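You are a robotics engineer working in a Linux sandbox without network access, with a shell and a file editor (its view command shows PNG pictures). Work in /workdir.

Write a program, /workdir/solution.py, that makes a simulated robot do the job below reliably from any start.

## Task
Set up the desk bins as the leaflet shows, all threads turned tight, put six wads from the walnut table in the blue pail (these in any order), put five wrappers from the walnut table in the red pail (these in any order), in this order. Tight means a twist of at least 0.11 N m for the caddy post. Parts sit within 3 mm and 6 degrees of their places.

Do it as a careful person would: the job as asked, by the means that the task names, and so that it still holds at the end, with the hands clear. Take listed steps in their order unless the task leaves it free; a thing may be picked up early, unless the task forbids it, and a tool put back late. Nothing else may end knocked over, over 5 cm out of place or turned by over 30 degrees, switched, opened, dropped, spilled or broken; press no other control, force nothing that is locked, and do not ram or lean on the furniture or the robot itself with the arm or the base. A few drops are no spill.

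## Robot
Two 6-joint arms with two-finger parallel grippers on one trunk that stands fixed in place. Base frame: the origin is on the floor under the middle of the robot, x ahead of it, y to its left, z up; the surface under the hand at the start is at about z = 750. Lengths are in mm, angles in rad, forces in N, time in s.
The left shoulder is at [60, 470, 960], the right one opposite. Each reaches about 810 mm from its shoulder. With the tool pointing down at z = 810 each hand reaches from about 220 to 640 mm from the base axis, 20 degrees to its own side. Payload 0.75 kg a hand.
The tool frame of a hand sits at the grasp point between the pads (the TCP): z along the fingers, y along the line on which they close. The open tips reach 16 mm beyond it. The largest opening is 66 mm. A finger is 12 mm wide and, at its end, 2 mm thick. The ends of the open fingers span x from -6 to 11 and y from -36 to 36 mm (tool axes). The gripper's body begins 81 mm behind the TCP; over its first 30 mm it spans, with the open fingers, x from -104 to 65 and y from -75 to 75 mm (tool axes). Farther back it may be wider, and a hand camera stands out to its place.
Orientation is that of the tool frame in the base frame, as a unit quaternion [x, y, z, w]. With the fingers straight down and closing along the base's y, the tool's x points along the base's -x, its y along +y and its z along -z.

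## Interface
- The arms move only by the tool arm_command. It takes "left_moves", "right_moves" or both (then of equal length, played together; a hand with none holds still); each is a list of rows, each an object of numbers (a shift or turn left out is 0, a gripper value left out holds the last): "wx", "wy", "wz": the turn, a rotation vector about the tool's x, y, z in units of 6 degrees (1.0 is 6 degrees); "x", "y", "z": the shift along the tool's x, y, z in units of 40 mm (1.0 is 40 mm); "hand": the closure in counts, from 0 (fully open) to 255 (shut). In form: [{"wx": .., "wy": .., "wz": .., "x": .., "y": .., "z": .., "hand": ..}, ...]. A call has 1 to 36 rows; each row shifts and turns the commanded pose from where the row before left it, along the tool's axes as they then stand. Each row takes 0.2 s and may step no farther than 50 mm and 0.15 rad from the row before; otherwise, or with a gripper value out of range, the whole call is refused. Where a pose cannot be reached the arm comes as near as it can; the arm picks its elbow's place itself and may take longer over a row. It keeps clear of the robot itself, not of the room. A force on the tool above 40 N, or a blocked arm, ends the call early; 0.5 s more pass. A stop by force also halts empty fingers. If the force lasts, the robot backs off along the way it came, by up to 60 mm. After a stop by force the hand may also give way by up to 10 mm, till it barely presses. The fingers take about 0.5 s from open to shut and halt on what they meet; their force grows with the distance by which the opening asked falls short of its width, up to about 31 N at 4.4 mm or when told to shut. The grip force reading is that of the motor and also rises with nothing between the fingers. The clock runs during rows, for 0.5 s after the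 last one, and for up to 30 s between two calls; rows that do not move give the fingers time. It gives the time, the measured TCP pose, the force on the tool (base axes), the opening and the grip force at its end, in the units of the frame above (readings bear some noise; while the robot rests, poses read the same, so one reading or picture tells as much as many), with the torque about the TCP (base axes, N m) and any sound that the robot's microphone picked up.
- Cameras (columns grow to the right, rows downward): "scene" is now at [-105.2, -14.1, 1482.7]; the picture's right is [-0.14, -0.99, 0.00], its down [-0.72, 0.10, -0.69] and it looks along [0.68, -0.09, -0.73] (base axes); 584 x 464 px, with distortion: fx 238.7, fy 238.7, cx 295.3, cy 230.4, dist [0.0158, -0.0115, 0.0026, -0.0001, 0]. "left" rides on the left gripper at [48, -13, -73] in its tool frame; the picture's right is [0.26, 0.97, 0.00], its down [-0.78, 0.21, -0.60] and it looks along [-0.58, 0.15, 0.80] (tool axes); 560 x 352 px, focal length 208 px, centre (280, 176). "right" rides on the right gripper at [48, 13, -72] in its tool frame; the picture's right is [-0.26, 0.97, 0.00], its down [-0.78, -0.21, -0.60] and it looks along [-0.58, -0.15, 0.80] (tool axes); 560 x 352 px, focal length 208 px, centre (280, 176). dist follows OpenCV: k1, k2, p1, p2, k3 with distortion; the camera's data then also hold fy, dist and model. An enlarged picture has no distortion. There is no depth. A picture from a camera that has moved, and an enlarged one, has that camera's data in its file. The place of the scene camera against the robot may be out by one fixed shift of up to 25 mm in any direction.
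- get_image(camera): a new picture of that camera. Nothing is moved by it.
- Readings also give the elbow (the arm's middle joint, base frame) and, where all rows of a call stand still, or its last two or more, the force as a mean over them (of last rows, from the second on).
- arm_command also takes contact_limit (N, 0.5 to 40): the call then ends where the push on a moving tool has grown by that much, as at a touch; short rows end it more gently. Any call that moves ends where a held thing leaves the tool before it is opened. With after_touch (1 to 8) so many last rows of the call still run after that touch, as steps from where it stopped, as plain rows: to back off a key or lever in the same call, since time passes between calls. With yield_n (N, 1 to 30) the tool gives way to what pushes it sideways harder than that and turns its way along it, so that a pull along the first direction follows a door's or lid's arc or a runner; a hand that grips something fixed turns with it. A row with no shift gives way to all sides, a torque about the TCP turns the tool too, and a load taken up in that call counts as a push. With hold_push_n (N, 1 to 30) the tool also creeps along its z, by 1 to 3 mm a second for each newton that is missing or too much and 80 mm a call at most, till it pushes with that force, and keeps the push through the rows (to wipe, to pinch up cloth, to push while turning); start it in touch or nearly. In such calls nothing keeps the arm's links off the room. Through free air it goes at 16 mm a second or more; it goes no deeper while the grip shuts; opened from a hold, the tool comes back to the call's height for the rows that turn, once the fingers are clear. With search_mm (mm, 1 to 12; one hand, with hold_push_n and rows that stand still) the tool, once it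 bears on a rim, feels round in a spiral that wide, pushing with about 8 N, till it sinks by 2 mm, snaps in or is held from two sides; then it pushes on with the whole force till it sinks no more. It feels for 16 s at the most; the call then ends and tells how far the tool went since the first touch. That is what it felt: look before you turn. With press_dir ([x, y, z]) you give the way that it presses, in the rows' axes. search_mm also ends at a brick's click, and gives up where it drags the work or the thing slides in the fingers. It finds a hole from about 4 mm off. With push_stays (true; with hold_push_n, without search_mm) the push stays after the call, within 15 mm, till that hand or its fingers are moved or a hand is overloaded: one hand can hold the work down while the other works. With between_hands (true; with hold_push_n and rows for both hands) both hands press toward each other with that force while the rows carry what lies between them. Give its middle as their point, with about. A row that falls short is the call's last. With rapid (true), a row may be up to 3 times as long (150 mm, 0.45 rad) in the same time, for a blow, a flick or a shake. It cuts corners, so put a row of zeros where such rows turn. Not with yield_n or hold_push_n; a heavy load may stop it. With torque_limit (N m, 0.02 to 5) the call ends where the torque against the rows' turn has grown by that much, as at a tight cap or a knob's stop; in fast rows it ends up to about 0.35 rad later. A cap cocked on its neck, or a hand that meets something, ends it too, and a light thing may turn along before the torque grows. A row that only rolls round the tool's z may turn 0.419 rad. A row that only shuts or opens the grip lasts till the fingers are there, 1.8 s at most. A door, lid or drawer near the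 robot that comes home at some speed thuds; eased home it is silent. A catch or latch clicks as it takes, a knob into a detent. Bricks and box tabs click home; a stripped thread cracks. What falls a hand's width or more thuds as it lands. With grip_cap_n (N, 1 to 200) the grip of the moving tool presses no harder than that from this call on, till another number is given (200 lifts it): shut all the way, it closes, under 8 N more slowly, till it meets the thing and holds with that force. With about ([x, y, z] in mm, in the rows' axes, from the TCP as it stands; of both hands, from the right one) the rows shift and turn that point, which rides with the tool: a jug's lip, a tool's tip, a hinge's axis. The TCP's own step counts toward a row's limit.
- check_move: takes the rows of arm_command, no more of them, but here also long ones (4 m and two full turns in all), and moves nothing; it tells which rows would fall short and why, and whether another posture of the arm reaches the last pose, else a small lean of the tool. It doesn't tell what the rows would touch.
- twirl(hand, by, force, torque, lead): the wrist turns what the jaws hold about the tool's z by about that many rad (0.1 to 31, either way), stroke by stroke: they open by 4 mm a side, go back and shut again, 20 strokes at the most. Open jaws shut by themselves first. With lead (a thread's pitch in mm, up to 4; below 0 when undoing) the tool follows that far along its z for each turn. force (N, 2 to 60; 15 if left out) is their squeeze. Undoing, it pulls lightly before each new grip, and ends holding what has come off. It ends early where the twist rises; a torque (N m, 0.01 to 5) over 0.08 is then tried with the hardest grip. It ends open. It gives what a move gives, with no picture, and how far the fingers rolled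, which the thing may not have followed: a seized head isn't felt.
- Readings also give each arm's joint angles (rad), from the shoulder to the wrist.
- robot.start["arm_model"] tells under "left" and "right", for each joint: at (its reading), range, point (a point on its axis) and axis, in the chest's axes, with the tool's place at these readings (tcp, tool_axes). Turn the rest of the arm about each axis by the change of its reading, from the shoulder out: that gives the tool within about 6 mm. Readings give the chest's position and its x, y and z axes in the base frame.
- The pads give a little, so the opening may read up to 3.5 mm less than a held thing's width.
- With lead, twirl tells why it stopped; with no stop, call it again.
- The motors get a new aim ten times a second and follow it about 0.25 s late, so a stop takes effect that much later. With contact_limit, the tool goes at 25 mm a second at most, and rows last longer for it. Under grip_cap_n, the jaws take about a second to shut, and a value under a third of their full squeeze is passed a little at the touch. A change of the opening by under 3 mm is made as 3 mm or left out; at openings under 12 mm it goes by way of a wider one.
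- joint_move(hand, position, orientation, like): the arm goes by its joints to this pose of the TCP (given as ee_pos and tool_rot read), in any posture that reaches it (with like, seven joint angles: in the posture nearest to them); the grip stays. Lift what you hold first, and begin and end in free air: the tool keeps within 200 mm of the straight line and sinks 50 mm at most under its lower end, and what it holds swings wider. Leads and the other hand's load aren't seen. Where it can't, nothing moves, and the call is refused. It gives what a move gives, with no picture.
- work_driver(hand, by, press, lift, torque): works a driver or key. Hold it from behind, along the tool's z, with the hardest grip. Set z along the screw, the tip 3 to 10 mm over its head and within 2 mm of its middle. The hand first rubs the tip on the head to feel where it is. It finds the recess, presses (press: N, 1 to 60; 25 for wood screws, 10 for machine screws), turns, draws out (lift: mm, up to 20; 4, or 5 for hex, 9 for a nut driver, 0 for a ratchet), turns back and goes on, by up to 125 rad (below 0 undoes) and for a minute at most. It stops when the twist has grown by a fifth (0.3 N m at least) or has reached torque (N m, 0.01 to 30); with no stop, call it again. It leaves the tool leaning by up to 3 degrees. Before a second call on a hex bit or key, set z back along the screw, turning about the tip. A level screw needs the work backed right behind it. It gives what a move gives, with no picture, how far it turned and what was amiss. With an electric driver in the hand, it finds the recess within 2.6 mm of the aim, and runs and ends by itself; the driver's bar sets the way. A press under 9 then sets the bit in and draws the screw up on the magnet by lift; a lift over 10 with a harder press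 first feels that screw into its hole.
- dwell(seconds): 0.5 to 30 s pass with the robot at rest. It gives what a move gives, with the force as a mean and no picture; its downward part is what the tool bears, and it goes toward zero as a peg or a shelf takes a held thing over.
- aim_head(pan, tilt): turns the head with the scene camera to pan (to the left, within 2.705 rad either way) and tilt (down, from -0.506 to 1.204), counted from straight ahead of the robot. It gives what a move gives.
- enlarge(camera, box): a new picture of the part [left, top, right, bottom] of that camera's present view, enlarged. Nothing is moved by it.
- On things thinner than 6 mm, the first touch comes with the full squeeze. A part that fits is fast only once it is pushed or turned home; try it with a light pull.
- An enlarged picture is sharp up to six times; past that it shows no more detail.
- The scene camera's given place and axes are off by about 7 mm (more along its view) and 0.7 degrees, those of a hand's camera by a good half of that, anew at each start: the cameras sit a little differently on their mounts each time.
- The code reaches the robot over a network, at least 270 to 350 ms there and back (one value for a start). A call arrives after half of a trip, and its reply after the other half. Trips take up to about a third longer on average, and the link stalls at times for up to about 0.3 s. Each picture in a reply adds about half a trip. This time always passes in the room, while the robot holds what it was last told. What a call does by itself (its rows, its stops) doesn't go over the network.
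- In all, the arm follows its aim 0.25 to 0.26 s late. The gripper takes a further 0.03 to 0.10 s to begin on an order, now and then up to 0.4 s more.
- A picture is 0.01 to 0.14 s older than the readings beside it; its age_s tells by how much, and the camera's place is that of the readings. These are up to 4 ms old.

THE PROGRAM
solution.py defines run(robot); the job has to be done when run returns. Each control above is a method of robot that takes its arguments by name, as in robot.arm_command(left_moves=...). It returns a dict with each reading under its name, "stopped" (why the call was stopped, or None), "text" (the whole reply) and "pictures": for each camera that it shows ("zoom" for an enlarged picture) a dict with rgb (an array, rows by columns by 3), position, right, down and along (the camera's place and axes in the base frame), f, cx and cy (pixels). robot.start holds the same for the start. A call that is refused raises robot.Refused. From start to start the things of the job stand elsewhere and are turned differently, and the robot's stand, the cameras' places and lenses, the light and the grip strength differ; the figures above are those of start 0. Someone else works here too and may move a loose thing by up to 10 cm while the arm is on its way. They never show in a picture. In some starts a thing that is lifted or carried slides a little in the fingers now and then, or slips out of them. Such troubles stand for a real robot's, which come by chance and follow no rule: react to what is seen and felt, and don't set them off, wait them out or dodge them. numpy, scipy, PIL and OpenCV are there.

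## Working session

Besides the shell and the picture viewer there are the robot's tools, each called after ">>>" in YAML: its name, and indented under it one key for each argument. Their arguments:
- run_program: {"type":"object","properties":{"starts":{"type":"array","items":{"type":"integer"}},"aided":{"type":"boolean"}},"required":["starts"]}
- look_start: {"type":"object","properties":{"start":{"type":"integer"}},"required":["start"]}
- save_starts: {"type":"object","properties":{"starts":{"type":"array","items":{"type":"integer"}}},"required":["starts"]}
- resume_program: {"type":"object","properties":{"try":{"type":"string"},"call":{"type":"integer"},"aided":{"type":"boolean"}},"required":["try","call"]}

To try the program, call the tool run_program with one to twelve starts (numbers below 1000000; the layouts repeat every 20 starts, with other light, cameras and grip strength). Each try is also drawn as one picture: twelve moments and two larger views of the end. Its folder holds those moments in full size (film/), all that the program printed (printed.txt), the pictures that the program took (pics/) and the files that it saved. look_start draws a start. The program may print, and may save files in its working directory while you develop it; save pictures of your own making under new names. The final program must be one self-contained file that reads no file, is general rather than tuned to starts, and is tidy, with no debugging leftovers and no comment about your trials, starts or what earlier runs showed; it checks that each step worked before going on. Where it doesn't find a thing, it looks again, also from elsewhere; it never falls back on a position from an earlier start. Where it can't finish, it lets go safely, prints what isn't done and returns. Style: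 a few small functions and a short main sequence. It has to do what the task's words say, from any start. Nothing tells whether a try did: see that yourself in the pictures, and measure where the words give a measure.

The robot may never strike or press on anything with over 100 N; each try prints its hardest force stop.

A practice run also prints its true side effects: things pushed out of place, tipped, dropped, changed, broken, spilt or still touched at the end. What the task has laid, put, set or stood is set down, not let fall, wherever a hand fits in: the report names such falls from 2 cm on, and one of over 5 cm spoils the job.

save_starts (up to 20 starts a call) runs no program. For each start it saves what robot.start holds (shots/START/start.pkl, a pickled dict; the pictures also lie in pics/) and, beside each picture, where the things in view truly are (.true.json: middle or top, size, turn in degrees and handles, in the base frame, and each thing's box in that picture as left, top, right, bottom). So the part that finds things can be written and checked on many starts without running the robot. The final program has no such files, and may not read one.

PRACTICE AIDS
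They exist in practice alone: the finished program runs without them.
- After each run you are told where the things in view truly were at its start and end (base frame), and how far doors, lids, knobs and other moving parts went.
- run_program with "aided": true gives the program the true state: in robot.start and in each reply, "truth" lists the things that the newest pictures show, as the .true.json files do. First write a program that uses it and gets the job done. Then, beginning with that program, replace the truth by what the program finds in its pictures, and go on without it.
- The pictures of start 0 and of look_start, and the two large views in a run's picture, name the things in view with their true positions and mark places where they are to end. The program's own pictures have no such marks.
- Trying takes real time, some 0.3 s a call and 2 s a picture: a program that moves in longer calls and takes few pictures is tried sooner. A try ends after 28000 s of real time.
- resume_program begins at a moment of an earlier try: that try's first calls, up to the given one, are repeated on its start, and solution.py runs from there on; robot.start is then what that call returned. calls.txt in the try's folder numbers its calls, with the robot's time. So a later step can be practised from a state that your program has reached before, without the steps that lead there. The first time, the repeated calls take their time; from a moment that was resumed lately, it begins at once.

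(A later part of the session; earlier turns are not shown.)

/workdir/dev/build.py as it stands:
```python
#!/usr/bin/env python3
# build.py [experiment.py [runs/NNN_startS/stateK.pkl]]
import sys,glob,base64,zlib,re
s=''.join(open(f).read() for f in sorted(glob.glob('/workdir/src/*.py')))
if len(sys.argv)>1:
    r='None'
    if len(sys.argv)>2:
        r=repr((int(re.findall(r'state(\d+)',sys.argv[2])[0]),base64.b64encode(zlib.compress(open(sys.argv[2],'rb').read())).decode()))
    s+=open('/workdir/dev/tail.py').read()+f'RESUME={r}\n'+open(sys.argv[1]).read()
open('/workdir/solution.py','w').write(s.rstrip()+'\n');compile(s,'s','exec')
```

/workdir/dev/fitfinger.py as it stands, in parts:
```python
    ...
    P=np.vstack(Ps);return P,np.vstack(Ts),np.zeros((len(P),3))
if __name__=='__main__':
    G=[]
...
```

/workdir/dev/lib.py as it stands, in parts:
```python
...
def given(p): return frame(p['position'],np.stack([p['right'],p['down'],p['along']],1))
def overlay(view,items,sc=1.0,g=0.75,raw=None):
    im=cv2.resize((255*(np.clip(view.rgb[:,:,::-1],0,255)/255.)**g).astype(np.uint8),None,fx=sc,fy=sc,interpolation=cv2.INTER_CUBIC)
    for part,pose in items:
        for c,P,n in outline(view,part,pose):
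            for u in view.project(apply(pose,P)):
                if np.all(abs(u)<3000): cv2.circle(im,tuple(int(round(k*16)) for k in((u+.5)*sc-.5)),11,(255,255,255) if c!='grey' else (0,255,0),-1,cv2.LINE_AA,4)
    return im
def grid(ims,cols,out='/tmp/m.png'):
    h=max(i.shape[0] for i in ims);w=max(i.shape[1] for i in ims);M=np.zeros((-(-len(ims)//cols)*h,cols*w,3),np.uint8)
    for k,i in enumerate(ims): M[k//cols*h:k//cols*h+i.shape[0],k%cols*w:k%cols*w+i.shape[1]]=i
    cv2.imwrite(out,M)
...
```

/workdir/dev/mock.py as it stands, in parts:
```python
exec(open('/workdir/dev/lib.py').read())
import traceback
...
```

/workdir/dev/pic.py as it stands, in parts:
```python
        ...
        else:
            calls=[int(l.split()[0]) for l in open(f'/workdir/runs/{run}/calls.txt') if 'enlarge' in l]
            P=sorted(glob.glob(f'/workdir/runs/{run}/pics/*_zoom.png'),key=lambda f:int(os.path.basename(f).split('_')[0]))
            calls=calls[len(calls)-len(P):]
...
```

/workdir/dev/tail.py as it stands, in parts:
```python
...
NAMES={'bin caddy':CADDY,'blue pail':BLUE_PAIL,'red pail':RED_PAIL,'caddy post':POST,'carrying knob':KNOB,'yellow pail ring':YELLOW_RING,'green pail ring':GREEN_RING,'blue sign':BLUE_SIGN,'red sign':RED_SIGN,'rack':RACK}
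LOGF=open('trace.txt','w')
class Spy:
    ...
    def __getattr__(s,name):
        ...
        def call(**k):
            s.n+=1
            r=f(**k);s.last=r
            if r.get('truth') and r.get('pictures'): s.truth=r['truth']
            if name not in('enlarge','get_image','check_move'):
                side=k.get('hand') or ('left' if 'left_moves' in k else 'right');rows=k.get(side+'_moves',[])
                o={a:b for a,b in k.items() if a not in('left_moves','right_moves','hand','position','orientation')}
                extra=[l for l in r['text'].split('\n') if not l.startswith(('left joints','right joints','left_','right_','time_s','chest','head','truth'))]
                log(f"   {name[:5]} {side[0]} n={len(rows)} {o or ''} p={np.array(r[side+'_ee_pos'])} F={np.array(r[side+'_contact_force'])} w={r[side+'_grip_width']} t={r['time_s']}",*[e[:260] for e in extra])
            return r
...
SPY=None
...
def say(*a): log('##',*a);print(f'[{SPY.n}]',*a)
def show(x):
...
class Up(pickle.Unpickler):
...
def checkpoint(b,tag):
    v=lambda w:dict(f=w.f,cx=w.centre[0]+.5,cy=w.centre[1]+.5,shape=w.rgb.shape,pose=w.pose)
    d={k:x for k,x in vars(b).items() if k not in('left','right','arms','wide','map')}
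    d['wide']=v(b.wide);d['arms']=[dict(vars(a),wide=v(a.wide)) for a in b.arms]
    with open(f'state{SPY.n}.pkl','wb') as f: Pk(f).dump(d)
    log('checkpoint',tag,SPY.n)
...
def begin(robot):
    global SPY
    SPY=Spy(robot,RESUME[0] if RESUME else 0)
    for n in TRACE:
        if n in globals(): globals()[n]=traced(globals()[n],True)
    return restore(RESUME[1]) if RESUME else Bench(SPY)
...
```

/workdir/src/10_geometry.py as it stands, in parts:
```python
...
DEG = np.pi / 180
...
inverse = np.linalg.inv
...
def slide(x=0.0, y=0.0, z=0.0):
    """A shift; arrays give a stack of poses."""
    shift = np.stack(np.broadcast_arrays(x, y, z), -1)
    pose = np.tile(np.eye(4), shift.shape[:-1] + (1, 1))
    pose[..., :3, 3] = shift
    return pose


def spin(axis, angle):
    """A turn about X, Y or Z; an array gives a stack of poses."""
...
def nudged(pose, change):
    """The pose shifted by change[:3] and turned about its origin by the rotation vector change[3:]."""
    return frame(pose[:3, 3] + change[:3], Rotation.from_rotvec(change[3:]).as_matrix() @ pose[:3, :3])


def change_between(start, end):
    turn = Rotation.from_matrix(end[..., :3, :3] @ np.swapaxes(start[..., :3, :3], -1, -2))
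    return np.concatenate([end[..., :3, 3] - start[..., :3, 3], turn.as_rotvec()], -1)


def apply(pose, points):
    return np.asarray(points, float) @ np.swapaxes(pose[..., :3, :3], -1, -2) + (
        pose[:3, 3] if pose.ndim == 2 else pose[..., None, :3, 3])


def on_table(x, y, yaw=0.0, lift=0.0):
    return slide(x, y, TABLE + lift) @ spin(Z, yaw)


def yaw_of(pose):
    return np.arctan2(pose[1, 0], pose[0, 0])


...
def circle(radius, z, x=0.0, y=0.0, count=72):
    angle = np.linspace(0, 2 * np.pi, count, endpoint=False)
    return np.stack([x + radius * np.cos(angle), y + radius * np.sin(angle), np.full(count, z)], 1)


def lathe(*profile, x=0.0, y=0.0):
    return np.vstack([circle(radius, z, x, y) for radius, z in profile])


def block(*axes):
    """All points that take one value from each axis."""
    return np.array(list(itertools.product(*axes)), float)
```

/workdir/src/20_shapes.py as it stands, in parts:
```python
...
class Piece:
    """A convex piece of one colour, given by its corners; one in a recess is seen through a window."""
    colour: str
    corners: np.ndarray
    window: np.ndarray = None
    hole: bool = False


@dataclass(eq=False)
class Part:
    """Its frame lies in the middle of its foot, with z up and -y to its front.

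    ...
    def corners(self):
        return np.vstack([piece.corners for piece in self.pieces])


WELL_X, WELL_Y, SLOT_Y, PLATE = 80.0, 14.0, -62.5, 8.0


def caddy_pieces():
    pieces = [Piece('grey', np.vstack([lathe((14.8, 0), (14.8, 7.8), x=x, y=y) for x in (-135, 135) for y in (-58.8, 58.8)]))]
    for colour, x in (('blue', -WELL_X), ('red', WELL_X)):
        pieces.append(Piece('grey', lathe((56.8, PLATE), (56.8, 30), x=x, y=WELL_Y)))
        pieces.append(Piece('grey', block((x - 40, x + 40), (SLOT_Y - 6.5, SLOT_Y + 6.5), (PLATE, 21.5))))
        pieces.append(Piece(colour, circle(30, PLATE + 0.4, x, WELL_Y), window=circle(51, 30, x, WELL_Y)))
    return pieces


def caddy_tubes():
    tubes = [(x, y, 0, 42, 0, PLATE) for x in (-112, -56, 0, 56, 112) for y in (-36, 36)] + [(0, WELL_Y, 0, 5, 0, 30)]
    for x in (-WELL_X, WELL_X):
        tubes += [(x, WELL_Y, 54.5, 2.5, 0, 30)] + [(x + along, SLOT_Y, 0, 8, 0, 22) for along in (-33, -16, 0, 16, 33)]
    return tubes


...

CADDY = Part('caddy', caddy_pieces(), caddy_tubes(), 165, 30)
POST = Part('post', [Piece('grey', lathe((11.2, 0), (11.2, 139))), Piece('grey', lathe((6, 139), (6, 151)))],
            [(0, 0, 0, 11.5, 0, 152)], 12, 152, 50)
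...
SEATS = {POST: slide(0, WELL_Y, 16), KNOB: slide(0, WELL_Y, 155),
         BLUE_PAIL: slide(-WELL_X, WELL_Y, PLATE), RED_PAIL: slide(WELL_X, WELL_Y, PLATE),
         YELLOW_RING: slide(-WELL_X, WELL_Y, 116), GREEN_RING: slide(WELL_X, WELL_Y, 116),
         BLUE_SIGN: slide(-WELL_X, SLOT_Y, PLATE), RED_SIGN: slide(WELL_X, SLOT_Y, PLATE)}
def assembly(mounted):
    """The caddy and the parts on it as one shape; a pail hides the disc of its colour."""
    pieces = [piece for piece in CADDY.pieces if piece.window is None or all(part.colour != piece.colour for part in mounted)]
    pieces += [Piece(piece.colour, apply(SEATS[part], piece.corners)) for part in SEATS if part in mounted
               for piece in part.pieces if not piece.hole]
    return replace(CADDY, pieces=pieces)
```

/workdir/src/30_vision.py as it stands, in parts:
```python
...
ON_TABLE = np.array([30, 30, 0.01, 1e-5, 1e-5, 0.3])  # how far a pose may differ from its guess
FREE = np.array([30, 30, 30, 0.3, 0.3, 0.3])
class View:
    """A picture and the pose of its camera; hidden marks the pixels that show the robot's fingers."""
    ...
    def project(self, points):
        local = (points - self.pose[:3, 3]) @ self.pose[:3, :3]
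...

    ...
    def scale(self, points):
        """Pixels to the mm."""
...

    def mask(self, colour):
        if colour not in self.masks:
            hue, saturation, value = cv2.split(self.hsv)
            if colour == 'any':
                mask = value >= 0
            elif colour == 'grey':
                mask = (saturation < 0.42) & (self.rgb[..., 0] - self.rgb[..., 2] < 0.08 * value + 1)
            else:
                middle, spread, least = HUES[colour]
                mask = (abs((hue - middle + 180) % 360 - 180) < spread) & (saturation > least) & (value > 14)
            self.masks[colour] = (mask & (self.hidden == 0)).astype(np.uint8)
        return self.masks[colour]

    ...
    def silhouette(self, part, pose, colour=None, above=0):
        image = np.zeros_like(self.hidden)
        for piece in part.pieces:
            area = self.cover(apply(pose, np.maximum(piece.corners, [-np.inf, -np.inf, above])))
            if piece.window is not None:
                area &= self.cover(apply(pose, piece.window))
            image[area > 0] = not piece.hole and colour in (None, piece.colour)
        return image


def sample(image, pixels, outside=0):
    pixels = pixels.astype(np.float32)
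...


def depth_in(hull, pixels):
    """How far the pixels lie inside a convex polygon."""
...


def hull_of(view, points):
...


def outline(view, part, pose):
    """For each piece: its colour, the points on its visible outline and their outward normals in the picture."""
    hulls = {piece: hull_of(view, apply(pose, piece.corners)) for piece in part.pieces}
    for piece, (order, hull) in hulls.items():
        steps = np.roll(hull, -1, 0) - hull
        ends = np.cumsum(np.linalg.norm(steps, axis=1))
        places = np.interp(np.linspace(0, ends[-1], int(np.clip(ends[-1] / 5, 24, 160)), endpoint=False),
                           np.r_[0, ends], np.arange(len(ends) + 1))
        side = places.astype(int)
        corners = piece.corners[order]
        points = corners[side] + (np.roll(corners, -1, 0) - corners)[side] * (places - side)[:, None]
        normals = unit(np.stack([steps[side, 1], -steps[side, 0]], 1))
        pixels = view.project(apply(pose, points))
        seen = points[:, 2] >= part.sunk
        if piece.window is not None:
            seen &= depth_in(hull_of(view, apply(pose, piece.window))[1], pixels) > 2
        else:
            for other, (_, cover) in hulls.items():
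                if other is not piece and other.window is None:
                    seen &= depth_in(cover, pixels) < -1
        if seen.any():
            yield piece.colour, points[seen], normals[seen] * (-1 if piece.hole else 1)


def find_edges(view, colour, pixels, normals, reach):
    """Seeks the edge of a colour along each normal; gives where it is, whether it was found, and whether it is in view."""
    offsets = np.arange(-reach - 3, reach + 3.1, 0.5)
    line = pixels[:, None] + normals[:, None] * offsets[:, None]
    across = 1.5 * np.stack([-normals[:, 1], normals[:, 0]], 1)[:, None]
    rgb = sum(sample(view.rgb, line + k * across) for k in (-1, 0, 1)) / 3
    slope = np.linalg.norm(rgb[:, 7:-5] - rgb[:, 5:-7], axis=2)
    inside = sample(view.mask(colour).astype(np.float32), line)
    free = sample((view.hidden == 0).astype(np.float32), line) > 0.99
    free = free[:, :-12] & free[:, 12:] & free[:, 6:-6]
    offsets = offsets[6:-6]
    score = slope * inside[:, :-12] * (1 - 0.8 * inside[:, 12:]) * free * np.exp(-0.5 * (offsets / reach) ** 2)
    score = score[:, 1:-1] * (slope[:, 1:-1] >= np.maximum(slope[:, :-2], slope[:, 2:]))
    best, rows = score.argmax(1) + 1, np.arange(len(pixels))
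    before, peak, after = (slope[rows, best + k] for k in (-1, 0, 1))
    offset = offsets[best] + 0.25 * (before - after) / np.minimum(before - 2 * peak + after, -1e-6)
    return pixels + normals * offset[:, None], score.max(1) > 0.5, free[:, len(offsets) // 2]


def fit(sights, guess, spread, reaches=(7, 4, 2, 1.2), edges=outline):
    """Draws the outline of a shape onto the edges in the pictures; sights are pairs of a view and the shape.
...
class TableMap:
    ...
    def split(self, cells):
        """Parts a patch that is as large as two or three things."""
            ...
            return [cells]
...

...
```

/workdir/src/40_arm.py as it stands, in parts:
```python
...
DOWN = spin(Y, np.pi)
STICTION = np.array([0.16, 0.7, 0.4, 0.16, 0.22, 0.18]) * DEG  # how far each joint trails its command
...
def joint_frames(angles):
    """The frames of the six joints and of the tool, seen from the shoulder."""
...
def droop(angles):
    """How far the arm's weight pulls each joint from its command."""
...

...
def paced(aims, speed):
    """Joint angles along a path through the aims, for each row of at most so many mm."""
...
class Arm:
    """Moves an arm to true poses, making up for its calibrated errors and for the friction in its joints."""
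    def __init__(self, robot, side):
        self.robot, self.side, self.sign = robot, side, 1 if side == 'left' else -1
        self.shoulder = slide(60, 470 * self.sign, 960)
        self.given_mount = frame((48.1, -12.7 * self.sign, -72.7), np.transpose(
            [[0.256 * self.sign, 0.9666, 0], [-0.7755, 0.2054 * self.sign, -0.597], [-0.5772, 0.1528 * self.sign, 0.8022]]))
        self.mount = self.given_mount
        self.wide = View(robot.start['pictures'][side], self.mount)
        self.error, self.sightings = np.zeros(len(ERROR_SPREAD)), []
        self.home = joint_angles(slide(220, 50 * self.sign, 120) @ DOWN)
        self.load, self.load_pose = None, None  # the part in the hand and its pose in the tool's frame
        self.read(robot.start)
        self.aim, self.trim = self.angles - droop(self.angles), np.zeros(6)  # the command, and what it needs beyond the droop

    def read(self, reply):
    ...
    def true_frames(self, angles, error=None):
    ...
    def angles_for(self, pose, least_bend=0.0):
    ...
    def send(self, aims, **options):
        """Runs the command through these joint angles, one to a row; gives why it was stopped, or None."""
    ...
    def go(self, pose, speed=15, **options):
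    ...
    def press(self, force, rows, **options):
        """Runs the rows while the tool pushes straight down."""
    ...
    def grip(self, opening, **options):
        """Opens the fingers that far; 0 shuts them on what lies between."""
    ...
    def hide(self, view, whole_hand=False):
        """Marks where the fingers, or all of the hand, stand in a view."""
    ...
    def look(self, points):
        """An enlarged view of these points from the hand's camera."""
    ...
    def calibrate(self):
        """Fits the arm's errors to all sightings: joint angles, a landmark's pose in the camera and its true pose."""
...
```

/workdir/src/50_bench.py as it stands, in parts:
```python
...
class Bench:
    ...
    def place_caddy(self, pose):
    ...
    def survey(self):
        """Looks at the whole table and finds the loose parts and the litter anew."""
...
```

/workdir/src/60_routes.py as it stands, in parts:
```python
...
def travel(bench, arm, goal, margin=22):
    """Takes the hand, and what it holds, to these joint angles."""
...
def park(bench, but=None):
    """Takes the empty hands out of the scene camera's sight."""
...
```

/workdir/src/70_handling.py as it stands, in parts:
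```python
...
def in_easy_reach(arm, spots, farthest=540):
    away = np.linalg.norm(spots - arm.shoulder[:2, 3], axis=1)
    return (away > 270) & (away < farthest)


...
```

View /tmp/m.png

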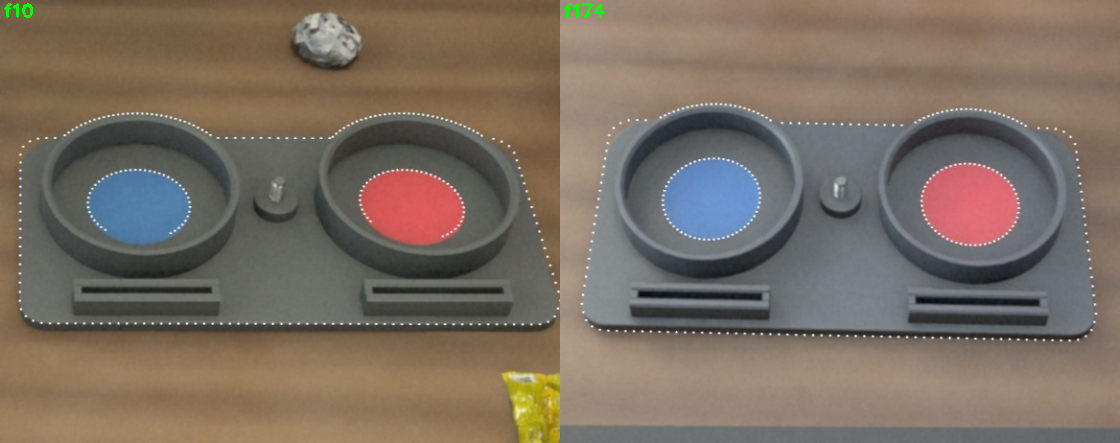

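```bash
cd /workdir && cat runs/023_start0/pics/020_zoom.json | head -c 600; echo; cat > dev/mksight.py <<'E'
exec(open('/workdir/dev/lib.py').read())
import json,os
exec(open('/workdir/dev/tail.py').read().replace("open('trace.txt','w')","open('/dev/null','w')"));fit=_fit
def pics(run):
    calls=[int(l.split()[0]) for l in open(f'runs/{run}/calls.txt') if 'enlarge' in l]
    P=sorted(glob.glob(f'runs/{run}/pics/*_zoom.png'),key=lambda f:int(os.path.basename(f).split('_')[0]))
    out={}
    for c,f in zip(calls[len(calls)-len(P):],P):
        j=json.load(open(f[:-4]+'.json'));j['rgb']=cv2.imread(f)[:,:,::-1].copy();out[c]=j
    return out
if __name__=='__main__':
  D=[]
  for run,st in (('023_start0',198),('023_start4',322),('023_start2',50),('015_start0',49),('013_start4',None),('012_start7',None)):
    fs=glob.glob(f'runs/{run}/state*.pkl')
    if not fs: continue
    d=Up(open(f'runs/{run}/state{st}.pkl' if st else fs[0],'rb')).load();P=pics(run)
    for x in d['arms']:
        x.pop('wide');x.pop('robot');L=[]
        for ang,seen,true in x['sightings']:
            cam=x['shoulder']@joint_frames(ang)[-1]@x['given_mount']
            c=min(P,key=lambda c:np.linalg.norm(np.array(P[c]['position'])-cam[:3,3]));L.append((c,P[c]))
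        D.append((run,x,L))
  pickle.dump(D,open('dev/sight023.pkl','wb'));print([(r,x['side'],len(L)) for r,x,L in D])
E
python3 dev/mksight.py
```

```text
{"position": [232.4, 507.3, 1150.4], "right": [-0.2585, 0.966, 0.0022], "down": [0.7785, 0.2069, 0.5926], "along": [0.5719, 0.1549, -0.8056], "f": 429.9, "cx": 275.4, "cy": 231.0, "age_s": 0.05}
[('023_start0', 'left', 10), ('023_start0', 'right', 10), ('023_start4', 'left', 10), ('023_start4', 'right', 10), ('023_start2', 'left', 5), ('023_start2', 'right', 5), ('015_start0', 'left', 5), ('015_start0', 'right', 5)]
```

```bash
cd /workdir && python3 - <<'E'
def sub(f,a,b):
    s=open(f).read();assert s.count(a)==1,(f,a,s.count(a));open(f,'w').write(s.replace(a,b))
f='src/20_shapes.py'
sub(f,'''    """A convex piece of one colour, given by its corners; one in a recess is seen through a window."""''',
'''    """A convex piece of one colour, given by its corners.

    A flat piece with a window shows within that window, where no later piece hides it.
    The colour 'lit' stands for a grey top that is lighter than the wall below its edge.
    """''')
s=open(f).read()
a=s.index('def caddy_pieces');b=s.index('def caddy_tubes')
s=s[:a]+'''def with_lit_top(corners):
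    return [Piece('grey', corners), Piece('lit', corners[corners[:, 2] == corners[:, 2].max()], window=corners)]


def caddy_pieces():
    pieces = with_lit_top(np.vstack([lathe((14.8, 0), (14.8, PLATE), x=x, y=y) for x in (-135, 135) for y in (-58.8, 58.8)]))
    for x in (-WELL_X, WELL_X):
        pieces += with_lit_top(block((x - 40, x + 40), (SLOT_Y - 6.5, SLOT_Y + 6.5), (PLATE, SLOT_TOP)))
    for colour, x in (('blue', -WELL_X), ('red', WELL_X)):
        pieces += with_lit_top(lathe((56.8, PLATE), (56.8, WELL_TOP), x=x, y=WELL_Y))
        pieces.append(Piece('lit', circle(52, WELL_TOP, x, WELL_Y), window=circle(70, WELL_TOP, x, WELL_Y), hole=True))
        pieces.append(Piece(colour, circle(30, PLATE + 0.4, x, WELL_Y), window=circle(51, WELL_TOP, x, WELL_Y)))
    return pieces


'''+s[b:]
s=s.replace('WELL_X, WELL_Y, SLOT_Y, PLATE = 80.0, 14.0, -62.5, 8.0','WELL_X, WELL_Y, WELL_TOP, SLOT_Y, SLOT_TOP, PLATE = 80.0, 14.0, 30.0, -62.5, 21.5, 8.0')
s=s.replace("caddy_tubes(), 165, 30)","caddy_tubes(), 165, 30, PLATE - 0.5)")
s=s.replace('''    """The caddy and the parts on it as one shape; a pail hides the disc of its colour."""
    pieces = [piece for piece in CADDY.pieces if piece.window is None or all(part.colour != piece.colour for part in mounted)]
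    pieces += [''','''    """The caddy and the parts on it as one shape."""
    pieces = [''').replace("return replace(CADDY, pieces=pieces)","return replace(CADDY, pieces=CADDY.pieces + pieces)")
open(f,'w').write(s)
f='src/30_vision.py'
sub(f,"elif colour == 'grey':","elif colour in ('grey', 'lit'):")
sub(f,'''        for piece in part.pieces:
            area = self.cover(apply(pose, np.maximum(piece.corners, [-np.inf, -np.inf, above])))
''','''        for piece in (piece for piece in part.pieces if piece.colour != 'lit'):
            area = self.cover(apply(pose, piece.above(above)))
''')
sub('src/20_shapes.py','''    hole: bool = False

''','''    hole: bool = False

    def above(self, level):
        return np.maximum(self.corners, [-np.inf, -np.inf, level])

''')
sub(f,"    for piece, (order, hull) in hulls.items():\n        steps","    for index, (piece, (order, hull)) in enumerate(hulls.items()):\n        steps")
sub(f,'''        if piece.window is not None:
            seen &= depth_in(hull_of(view, apply(pose, piece.window))[1], pixels) > 2
        else:
            for other, (_, cover) in hulls.items():
                if other is not piece and other.window is None:
                    seen &= depth_in(cover, pixels) < -1
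''','''        if piece.window is None:
            covers = [cover for other, (_, cover) in hulls.items() if other is not piece and other.window is None]
        else:
            seen &= depth_in(hull_of(view, apply(pose, piece.window))[1], pixels) > 2
            covers = [hull_of(view, apply(pose, other.above(points[0, 2])))[1] for other in part.pieces[index:]
                      if other.window is None and other.corners[:, 2].max() > points[0, 2] + 1]
        for cover in covers:
            seen &= depth_in(cover, pixels) < -1
''')
sub(f,'''    slope = np.linalg.norm(rgb[:, 7:-5] - rgb[:, 5:-7], axis=2)
    inside = sample(view.mask(colour).astype(np.float32), line)
''','''    steps, inside = rgb[:, 5:-7] - rgb[:, 7:-5], sample(view.mask(colour).astype(np.float32), line)
    slope = steps.mean(2) if colour == 'lit' else np.linalg.norm(steps, axis=2) * (1 - 0 * inside[:, 12:])
    apart = 1 if colour == 'lit' else 1 - 0.8 * inside[:, 12:]
''')
sub(f," * (1 - 0 * inside[:, 12:])","")
sub(f,"score = slope * inside[:, :-12] * (1 - 0.8 * inside[:, 12:]) * free","score = slope * inside[:, :-12] * apart * free")
E
cat > dev/t8.py <<'E'
exec(open('/workdir/dev/lib.py').read())
D=pickle.load(open('dev/sight023.pkl','rb'));ims=[];R={}
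def views():
  for run,x,L in D:
    a=Arm.__new__(Arm);vars(a).update(x);a.opening=66;V=[]
    for (ang,seen,true),(c,p) in zip(x['sightings'],L):
        a.angles=ang;v=a.hide(View(p,a.pose@nudged(a.mount,a.error[11:])));V.append((v,v.pose@seen,ang,true,c))
    yield run,a,V
def resid(a):
    A,S,T=map(np.array,zip(*a.sightings));return change_between(T,a.true_frames(A)[-1]@nudged(a.mount,a.error[11:])@S)/[1,1,1,DEG,DEG,DEG]
if __name__=='__main__':
 for run,a,V in views():
    r0=resid(a);S=[];sh=[]
    for v,g,ang,true,c in V:
        pose,share=fit([(v,CADDY)],true,FREE,(6,4,2,1.2,1.2));S.append((ang,inverse(v.pose)@pose,true));sh.append(share)
        for piece in CADDY.pieces:
            pass
        k=0
        for col,P,n in outline(v,CADDY,pose):
            Q=apply(pose,P);t,f,_=find_edges(v,col,v.project(Q),n,1.5*np.median(v.scale(Q)))
            key=(col,round(P[:,2].mean()),round(np.hypot(abs(P[:,0])-80,P[:,1]-14).mean()) if P[:,2].mean()>25 else 0)
            R.setdefault(key,[]).extend(((t-v.project(Q))*n).sum(1)[f]/v.scale(Q)[f]);R.setdefault(key+('f',),[]).extend(f)
        if len(ims)<6 and c%7==0: ims.append(overlay(v,[(CADDY,pose)]))
    a.sightings=S;a.calibrate();r1=resid(a)
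    print(run,a.side,'old',np.sqrt((r0**2).mean(0)),'new',np.sqrt((r1**2).mean(0)),f'share {min(sh):.2f} {np.mean(sh):.2f}')
 for k in R:
    if len(k)==3 and len(R[k])>50: print(k,len(R[k]),np.percentile(R[k],[25,50,75]),round(np.mean(R[k+('f',)]),2))
 grid(ims,3)
E
rm -f /tmp/m.png; python3 dev/t8.py
```

```text
023_start0 left old [1.92 0.94 0.82 0.15 0.5  0.09] new [0.35 0.42 0.48 0.17 0.28 0.09] share 0.63 0.79
023_start0 right old [1.19 0.83 0.96 0.37 0.83 0.41] new [0.36 0.41 0.42 0.32 0.44 0.18] share 0.63 0.77
023_start4 left old [0.98 0.53 0.42 0.37 0.53 0.99] new [0.55 0.38 0.72 0.11 0.37 0.07] share 0.65 0.77
023_start4 right old [1.26 0.9  0.84 0.21 0.71 0.09] new [0.54 0.34 0.57 0.15 0.51 0.07] share 0.73 0.81
023_start2 left old [0.2  1.09 0.66 0.04 0.21 0.05] new [0.23 0.74 0.78 0.15 0.1  0.05] share 0.74 0.80
023_start2 right old [0.67 0.25 0.81 0.18 0.91 0.15] new [0.33 0.2  0.44 0.07 0.21 0.07] share 0.77 0.85
015_start0 left old [0.16 0.17 0.12 0.2  0.09 0.11] new [0.52 0.45 0.39 0.21 0.11 0.12] share 0.68 0.80
015_start0 right old [0.18 0.23 0.31 0.21 0.3  0.44] new [0.28 0.16 0.42 0.13 0.28 0.1 ] share 0.74 0.76
('grey', 8, 0) 2266 [-0.11  0.1   0.32] 0.64
('lit', 22, 0) 1160 [-0.16 -0.08 -0.  ] 0.64
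('grey', 30, 57) 1681 [-0.07  0.14  0.37] 0.75
('lit', 30, 57) 2452 [-0.28 -0.13 -0.01] 0.78
('lit', 30, 52) 4764 [-0.44  0.17  0.64] 0.57
('blue', 8, 0) 1678 [-0.14  0.13  0.36] 0.84
('red', 8, 0) 1457 [-0.    0.27  0.51] 0.81
('lit', 8, 0) 1910 [-0.02  0.05  0.13] 0.81
('grey', 22, 0) 109 [-0.14 -0.02  0.09] 0.61
('grey', 21, 0) 374 [-0.17  0.04  0.18] 0.84
```

View /tmp/m.png

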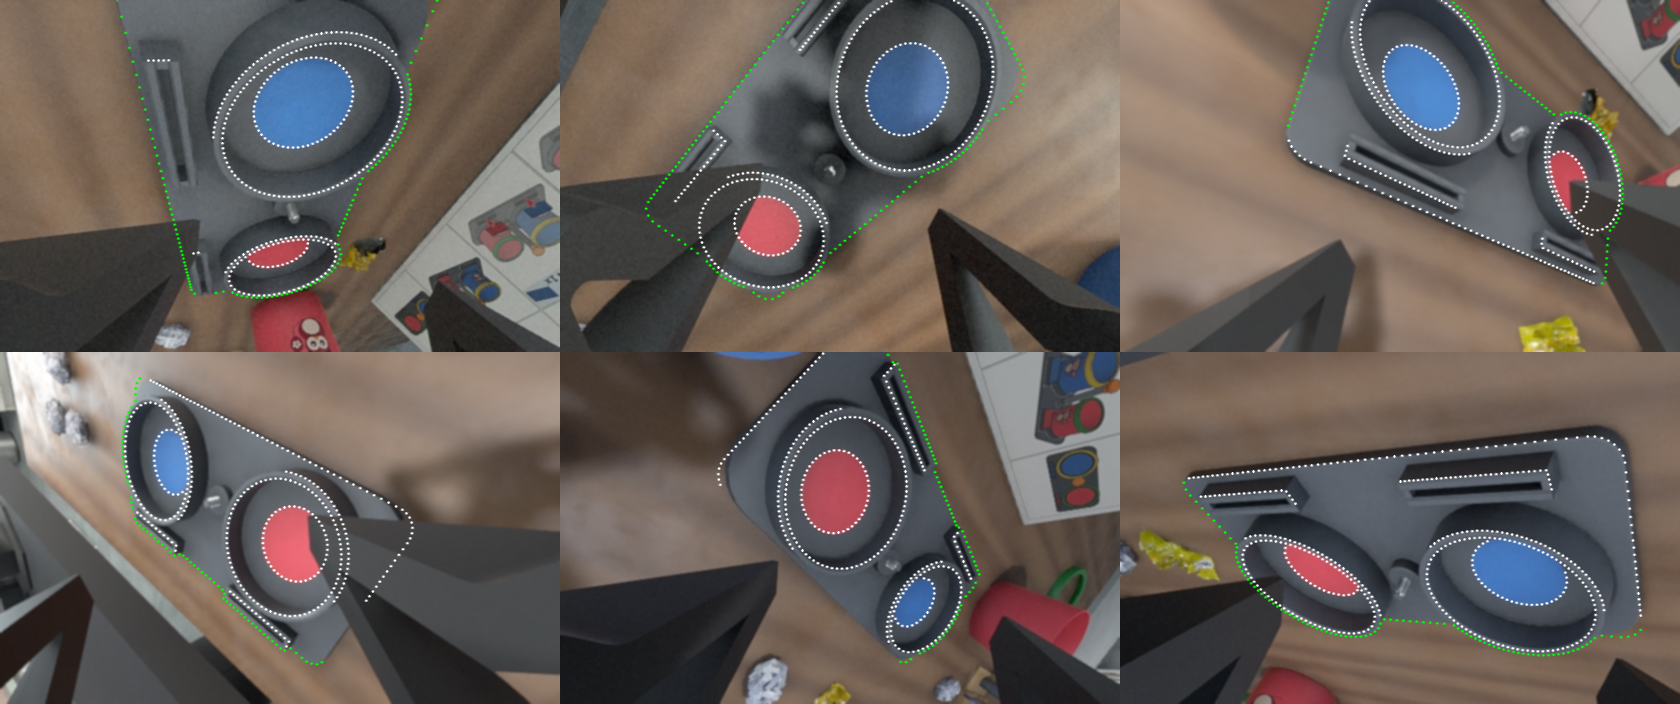

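```bash
cd /workdir && cat > dev/t9.py <<'E'
exec(open('/workdir/dev/t8.py').read().split("if __name__")[0])
VV=list(views())
def ev(name,part,reach=(6,4,2,1.2,1.2)):
    RR=[];sh=[]
    for run,a,V in VV:
        S=[]
        for v,g,ang,true,c in V:
            pose,share=fit([(v,part)],true,FREE,reach);S.append((ang,inverse(v.pose)@pose,true));sh.append(share)
        a.sightings=S;a.calibrate()
        if len(V)>6: RR.append(resid(a))
    RR=np.vstack(RR);print(name,np.sqrt((RR**2).mean(0)),np.median(abs(RR),0),f'{min(sh):.2f} {np.mean(sh):.2f}')
ev('base',CADDY)
ev('no inner',replace(CADDY,pieces=[p for p in CADDY.pieces if not p.hole]))
for r in (51.5,52.5,53):
    ev(f'inner{r}',replace(CADDY,pieces=[replace(p,corners=circle(r,30,p.corners[:,0].mean(),14)) if p.hole else p for p in CADDY.pieces]))
ev('fine',replace(CADDY,pieces=[p for p in CADDY.pieces if not p.hole]),(6,4,2,1.2,.8,.8))
E
python3 dev/t9.py
```

```text
base [0.46 0.39 0.56 0.2  0.41 0.11] [0.33 0.25 0.45 0.1  0.26 0.06] 0.63 0.79
no inner [0.39 0.22 0.33 0.13 0.17 0.08] [0.35 0.17 0.24 0.08 0.1  0.05] 0.79 0.90
inner51.5 [0.43 0.33 0.42 0.17 0.3  0.11] [0.36 0.26 0.31 0.08 0.19 0.07] 0.66 0.80
inner52.5 [0.47 0.55 0.75 0.27 0.52 0.13] [0.37 0.2  0.57 0.17 0.29 0.07] 0.63 0.78
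inner53 [0.43 0.44 0.91 0.23 0.48 0.11] [0.32 0.17 0.4  0.14 0.23 0.07] 0.67 0.77
fine [0.39 0.23 0.35 0.13 0.17 0.08] [0.33 0.17 0.27 0.08 0.1  0.06] 0.78 0.90
```

```bash
cd /workdir && sed -i "/circle(52, WELL_TOP, x, WELL_Y), window=circle(70/d" src/20_shapes.py && cat > dev/t10.py <<'E'
exec(open('/workdir/dev/mksight.py').read().split("if __name__")[0])
np.set_printoptions(precision=2)
for run,c0,g0,c1,g1 in (('023_start2',10,(562.8,-166,-90),137,(343,-4,-91)),('023_start0',10,(593,-106,-89),174,(343,-4,-91)),('023_start4',10,(576,-51.5,79),297,(346,0,-90))):
    P=pics(run);cam=given({k:np.array(v) for k,v in P[c0].items()})
    pose,sh=fit([(View(P[c0],cam),CADDY)],on_table(g0[0],g0[1],g0[2]*DEG),FREE,(10,7,4,2,1.2,1.2));flat=on_table(*pose[:2,3],yaw_of(pose))
    cam2=flat@inverse(pose)@cam
    p2,s2=fit([(View(P[c1],cam2),CADDY)],on_table(g1[0],g1[1],g1[2]*DEG),FREE,(10,7,4,2,1.2,1.2))
    p3,s3=fit([(View(P[c1],cam2),CADDY)],on_table(g1[0],g1[1],g1[2]*DEG),ON_TABLE,(10,7,4,2,1.2,1.2))
    print(run,show(pose),round(sh,2),show(p2),round(s2,2),show(p3),round(s3,2))
E
python3 dev/t10.py
```

```text
023_start2 <[ 531.04 -162.82  783.5 ] y-90.5 t0.9> 0.95 <[343.07  -3.03 751.28] y-91.2 t0.0> 0.95 <[343.86  -2.98 750.  ] y-91.2 t0.0> 0.95
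023_start0 <[ 578.22 -105.07  765.33] y-88.4 t0.6> 0.97 <[343.18  -3.3  751.08] y-91.2 t0.1> 0.95 <[343.84  -3.26 750.  ] y-91.2 t0.0> 0.97
023_start4 <[571.76 -51.05 754.52] y78.8 t0.2> 0.86 <[345.24  -2.93 750.66] y-89.7 t0.1> 0.96 <[345.58  -2.91 750.  ] y-89.7 t0.0> 0.97
```

```bash
cd /workdir && cat > dev/x3.py <<'E'
def st(b,A,r,tag):
    p=inverse(b.poses[CADDY])@A.pose@A.load_pose
    say(tag,show(p),'j6 %.2f'%A.angles[5],'F',A.force,'T',np.round(r[A.side+'_wrist_torque'],2).tolist(),'w',A.opening,'|',' '.join(l for l in r['text'].split('\n') if not l.startswith(('left','right','time_s','chest','head','truth')))[:330])
def run(robot):
    b=begin(robot);A=b.right
    st(b,A,SPY.start,'start')
    st(b,A,A.press(6,[{}]*8),'press')
    st(b,A,A.press(8,[{}]*3,search_mm=4),'search')
    for k in range(2): st(b,A,A.press(8,[{'wz':2.5}]*4,torque_limit=.3),'turn')
    for k in range(3): st(b,A,A.read(SPY.twirl(hand='right',by=25,force=20,torque=.17,lead=1.5)),'twirl')
    A.aim=A.angles-droop(A.angles);A.load=None;A.grip(46);A.go(A.pose@slide(z=-50));b.mounted.add(POST);b.place_caddy(b.poses[CADDY]);park(b)
    c=b.poses[CADDY];v=b.look(apply(c,block((-30,30),(0,28),(0,180))));p,s=fit([(v,replace(POST,sunk=0))],c@SEATS[POST],np.array([5,5,10,.05,.05,.001]),(10,7,4,2,1.2));say(show(inverse(c)@p),s)
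    b.survey();checkpoint(b,'post')
E
python3 dev/build.py dev/x3.py runs/023_start0/state211.pkl
```

```text
(no output)
```

>>> resume_program:
  try: "023_start0"
  call: 211

```text
start 0: the program ran to its end; ended at 503 s after 16 calls; force stops 0; side effects: none; picture: runs/024_start0/film.png
truly, at the start (base frame, mm): bin caddy middle [580.0, -99.0, 765.0], turned -88.0 degrees; blue pail middle [664.0, 139.0, 810.0], turned 90.0 degrees; blue sign middle [516.0, -536.0, 779.0], turned -112.0 degrees; red pail middle [629.0, -343.0, 810.0], turned 171.0 degrees; red sign middle [484.0, -523.0, 779.0], turned -112.0 degrees; caddy post middle [549.0, -549.0, 834.0], turned 68.0 degrees; carrying knob middle [599.0, 267.0, 767.0], turned -85.0 degrees; yellow pail ring middle [749.0, 300.0, 758.0], turned -24.0 degrees; green pail ring middle [684.0, -509.0, 758.0], turned 98.0 degrees; wad middle [388.0, -365.0, 763.0], turned -69.0 degrees; wad middle [368.0, 16.0, 763.0], turned -30.0 degrees; wad middle [478.0, -347.0, 763.0], turned -31.0 degrees; wad middle [297.0, -339.0, 762.0], turned -31.0 degrees; wad middle [430.0, 150.0, 761.0], turned -76.0 degrees; wad middle [348.0, 145.0, 762.0], turned 12.0 degrees; wrapper middle [702.0, -218.0, 760.0], turned 90.0 degrees
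truly, at the end (base frame, mm): bin caddy middle [344.0, 3.0, 765.0], turned -91.0 degrees; blue pail middle [664.0, 139.0, 810.0], turned 90.0 degrees; blue sign middle [514.0, -536.0, 779.0], turned -112.0 degrees; red pail middle [629.0, -343.0, 810.0], turned 171.0 degrees; red sign middle [481.0, -522.0, 779.0], turned -112.0 degrees; caddy post middle [454.0, 20.0, 766.0], turned -74.0 degrees; carrying knob middle [599.0, 267.0, 767.0], turned -85.0 degrees; yellow pail ring middle [749.0, 300.0, 758.0], turned -24.0 degrees; green pail ring middle [684.0, -509.0, 758.0], turned 98.0 degrees; wad middle [326.0, 341.0, 762.0], turned 12.0 degrees; wad middle [331.0, 276.0, 763.0], turned 59.0 degrees; wad middle [392.0, 320.0, 761.0], turned 58.0 degrees; wad middle [297.0, -339.0, 762.0], turned -31.0 degrees; wad middle [388.0, -365.0, 763.0], turned -69.0 degrees; wrapper middle [412.0, -437.0, 759.0], turned -63.0 degrees; wrapper middle [478.0, 241.0, 760.0], turned -140.0 degrees
[211] start <[ 1.  13.9 33.3] y-0.1 t0.3> j6 2.31 F [-3.8 -5.5 -0.7] T [0.08, -0.08, -0.04] w 20.7 | 
[212] press <[-5.3 16.8 29. ] y0.1 t1.0> j6 2.31 F [3.2 6.7 8.9] T [-0.05, 0.04, 0.01] w 20.7 | 
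[213] search <[ 2.4 21.2 27.3] y-0.1 t1.4> j6 2.30 F [4.4 6.  9.9] T [0.03, 0.09, 0.01] w 20.8 | the right tool went since the first touch: [4.1, -8.1, -1.7]
[214] turn <[ 3.3 21.  27.5] y-43.5 t1.2> j6 3.05 F [3.7 3.2 9.5] T [-0.12, 0.06, 0.06] w 20.8 | 
[215] turn <[ 3.1 20.7 27.5] y-43.9 t1.2> j6 3.06 F [1.4 2.1 6.4] T [-0.05, 0.0, 0.04] w 20.8 | 
[216] twirl <[ 7.4 19.9 28. ] y-44.2 t0.1> j6 3.06 F [1.4 3.7 0.8] T [-0.1, 0.08, 0.0] w 0.0 | fingers rolled: 0.0 strokes: 0 stopped: the grip shut on nothing
[217] twirl <[ 7.4 19.9 27.9] y-44.2 t0.1> j6 3.06 F [2.1 1.8 0.8] T [-0.07, 0.05, 0.01] w 0.0 | fingers rolled: 0.0 strokes: 0 stopped: the jaws are shut, and hold nothing
[218] twirl <[ 7.5 19.9 27.9] y-44.2 t0.1> j6 3.06 F [1.9 2.5 0.1] T [-0.06, 0.08, -0.01] w 0.0 | fingers rolled: 0.0 strokes: 0 stopped: the jaws are shut, and hold nothing
[223] <[-0.7 10.9 17.6] y0.1 t6.0> 0.31333333333333335
```

```bash
cd /workdir && cat > dev/x3.py <<'E'
def run(robot):
    b=begin(robot);A=b.right;L=[];rng=np.random.default_rng(0)
    A.go(slide(z=45)@A.pose);q0=A.angles
    def rec(r): L.append((A.aim.copy(),A.angles.copy(),np.r_[r['right_contact_force'],r['right_wrist_torque']]))
    for k in range(70):
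        amp=(2.5,1.3)[k%2]
        A.send(paced(np.array([A.aim,q0-droop(q0)+rng.uniform(-amp,amp,6)*STICTION]),4));rec(SPY.last)
        if k%10==9: rec(A.read(SPY.dwell(seconds=3)))
    pickle.dump(L,open('fr.pkl','wb'))
E
python3 dev/build.py dev/x3.py runs/023_start0/state211.pkl
```

```text
(no output)
```

>>> resume_program:
  try: "023_start0"
  call: 211

```text
start 0: the program ran to its end; ended at 590 s after 78 calls; force stops 0; side effects: bins post is still touched; picture: runs/025_start0/film.png
truly, at the start (base frame, mm): bin caddy middle [580.0, -99.0, 765.0], turned -88.0 degrees; blue pail middle [664.0, 139.0, 810.0], turned 90.0 degrees; blue sign middle [516.0, -536.0, 779.0], turned -112.0 degrees; red pail middle [629.0, -343.0, 810.0], turned 171.0 degrees; red sign middle [484.0, -523.0, 779.0], turned -112.0 degrees; caddy post middle [549.0, -549.0, 834.0], turned 68.0 degrees; carrying knob middle [599.0, 267.0, 767.0], turned -85.0 degrees; yellow pail ring middle [749.0, 300.0, 758.0], turned -24.0 degrees; green pail ring middle [684.0, -509.0, 758.0], turned 98.0 degrees; wad middle [388.0, -365.0, 763.0], turned -69.0 degrees; wad middle [368.0, 16.0, 763.0], turned -30.0 degrees; wad middle [478.0, -347.0, 763.0], turned -31.0 degrees; wad middle [297.0, -339.0, 762.0], turned -31.0 degrees; wad middle [430.0, 150.0, 761.0], turned -76.0 degrees; wad middle [348.0, 145.0, 762.0], turned 12.0 degrees; wrapper middle [702.0, -218.0, 760.0], turned 90.0 degrees
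truly, at the end (base frame, mm): bin caddy middle [344.0, 3.0, 765.0], turned -91.0 degrees; blue pail middle [664.0, 139.0, 810.0], turned 90.0 degrees; blue sign middle [514.0, -536.0, 779.0], turned -112.0 degrees; red pail middle [629.0, -343.0, 810.0], turned 171.0 degrees; red sign middle [481.0, -522.0, 779.0], turned -112.0 degrees; caddy post middle [356.0, 1.0, 902.0], turned -27.0 degrees; carrying knob middle [599.0, 267.0, 767.0], turned -85.0 degrees; yellow pail ring middle [749.0, 300.0, 758.0], turned -24.0 degrees; green pail ring middle [684.0, -509.0, 758.0], turned 98.0 degrees; wad middle [326.0, 341.0, 762.0], turned 12.0 degrees; wad middle [331.0, 276.0, 763.0], turned 59.0 degrees; wad middle [392.0, 320.0, 761.0], turned 58.0 degrees; wad middle [297.0, -339.0, 762.0], turned -31.0 degrees; wad middle [388.0, -365.0, 763.0], turned -69.0 degrees; wrapper middle [412.0, -437.0, 759.0], turned -63.0 degrees; wrapper middle [478.0, 241.0, 760.0], turned -140.0 degrees
```

```bash
cd /workdir && cat > dev/an3.py <<'E'
exec(open('/workdir/dev/lib.py').read())
L=pickle.load(open(sys.argv[1],'rb'));A,Q,W=map(np.array,zip(*L))
def jac(q):
    F=joint_frames(q);p=F[-1][:3,3];ax=[f[:3,a] for f,a in zip(F,(Z,Y,Y,Z,Y,Z))]
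    return np.array([np.r_[np.cross(a,p-f[:3,3])/1000,a] for a,f in zip(ax,F)]).T
T=np.array([jac(q).T@w for q,w in zip(Q,W)]);E=(Q-A)/DEG;dQ=np.diff(Q,axis=0,prepend=Q[:1])/DEG
print('q',Q[0],'droop',droop(Q[0])/DEG)
im=np.full((600,1500,3),255,np.uint8)
for j in range(6):
    k,c=np.polyfit(E[:,j]*DEG,T[:,j],1);up=E[dQ[:,j]>.04,j];dn=E[dQ[:,j]<-.04,j]
    print(j+1,f'K {k:.1f} c {c:.2f} res {np.std(T[:,j]-k*E[:,j]*DEG-c):.3f} zero at {-c/k/DEG:.2f} | up {up.mean():.3f}±{up.std():.3f} down {dn.mean():.3f}±{dn.std():.3f} dwell',dQ[10::11,j])
    ox,oy=j%3*500+250,j//3*300+150;s=50/(STICTION[j]/DEG)
    P=np.stack([ox+(A[:,j]-A[:,j].mean())/DEG*s*1.5,oy-(Q[:,j]-Q[:,j].mean())/DEG*s*1.5],1).astype(np.int32)
    cv2.polylines(im,[P],False,(200,200,200));[cv2.circle(im,tuple(map(int,p)),2,(0,0,255),-1) for p in P]
cv2.imwrite('/tmp/m.png',im)
E
rm -f /tmp/m.png; python3 dev/an3.py runs/025_start0/fr.pkl
```

```text
q [ 1.02  1.05  0.37 -0.03  1.73  2.31] droop [0.   1.17 0.35 0.   0.   0.  ]
1 K -14.2 c 0.04 res 0.280 zero at 0.17 | up -0.016±0.104 down 0.143±0.105 dwell [ 0.02 -0.03 -0.01 -0.02  0.   -0.    0.02]
2 K 3.3 c 0.46 res 0.869 zero at -8.06 | up 1.076±0.706 down 1.573±0.755 dwell [-0.18 -0.17  0.26  0.04  0.12 -0.11  0.12]
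3 K -2.8 c 0.23 res 1.355 zero at 4.67 | up 0.831±0.678 down 0.569±0.594 dwell [ 0.15  0.06 -0.51 -0.01 -0.26 -0.01 -0.25]
4 K 15.0 c 0.02 res 0.115 zero at -0.08 | up -0.054±0.144 down -0.045±0.143 dwell [-0.01  0.09  0.01  0.   -0.   -0.01 -0.  ]
5 K 30.6 c -0.02 res 1.194 zero at 0.04 | up 0.027±0.335 down -0.353±0.413 dwell [-0.08 -0.12  0.36 -0.02  0.14  0.    0.13]
6 K 0.2 c 0.00 res 0.019 zero at -0.07 | up -0.022±0.112 down 0.051±0.142 dwell [ 0.02 -0.01 -0.01  0.14 -0.   -0.01  0.01]
```

View /tmp/m.png

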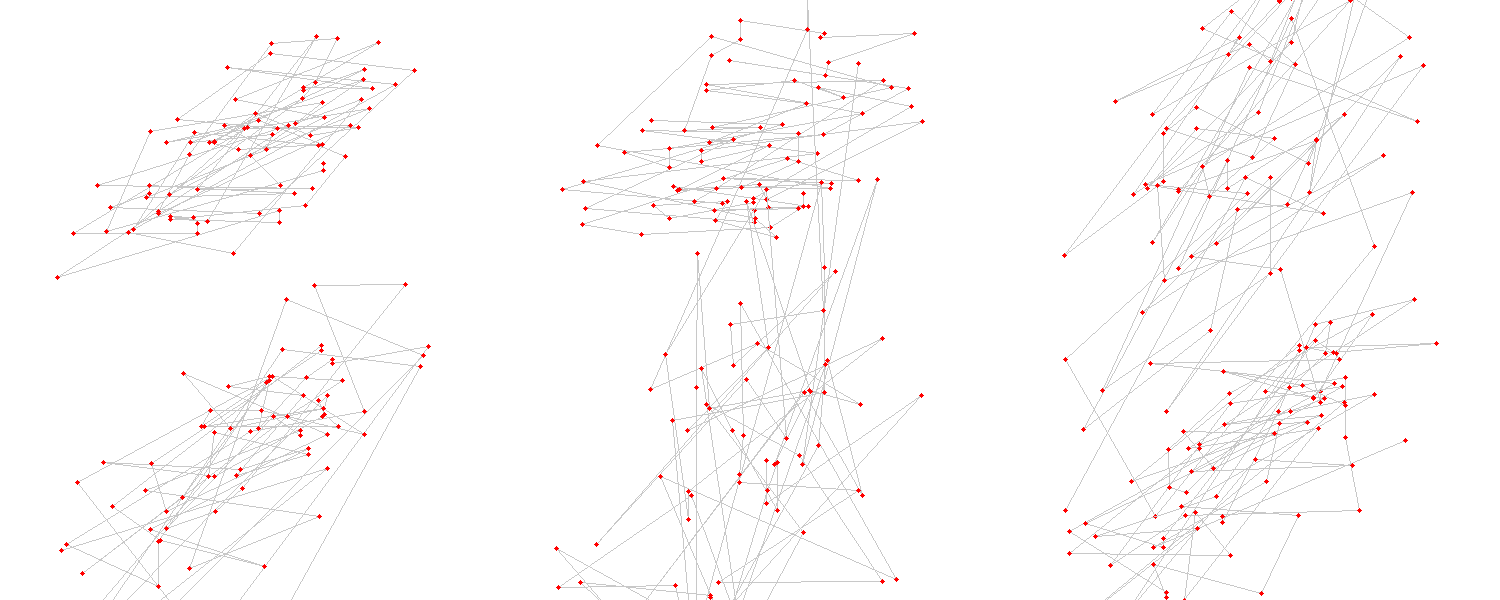

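```bash
cd /workdir && cat > dev/x3.py <<'E'
def run(robot):
    b=begin(robot);A=b.right;L=[];rng=np.random.default_rng(0)
    travel(b,A,A.angles_for(slide(350,0,860)@spin(Z,1.)@DOWN));q0=A.angles
    def rec(r): L.append((A.aim.copy(),A.angles.copy(),np.r_[r['right_contact_force'],r['right_wrist_torque']]))
    for k in range(70):
        amp=(2.5,1.3)[k%2]
        s=A.send(paced(np.array([A.aim,q0-droop(q0)+rng.uniform(-amp,amp,6)*STICTION]),4));rec(SPY.last)
        if s: print(k,s)
        if k%10==9: rec(A.read(SPY.dwell(seconds=3)))
    pickle.dump(L,open('fr.pkl','wb'));print(SPY.last['text'][-420:])
E
python3 dev/build.py dev/x3.py runs/023_start0/state198.pkl; grep -c "out of" runs/025_start0/trace.txt
```

```text
0
```

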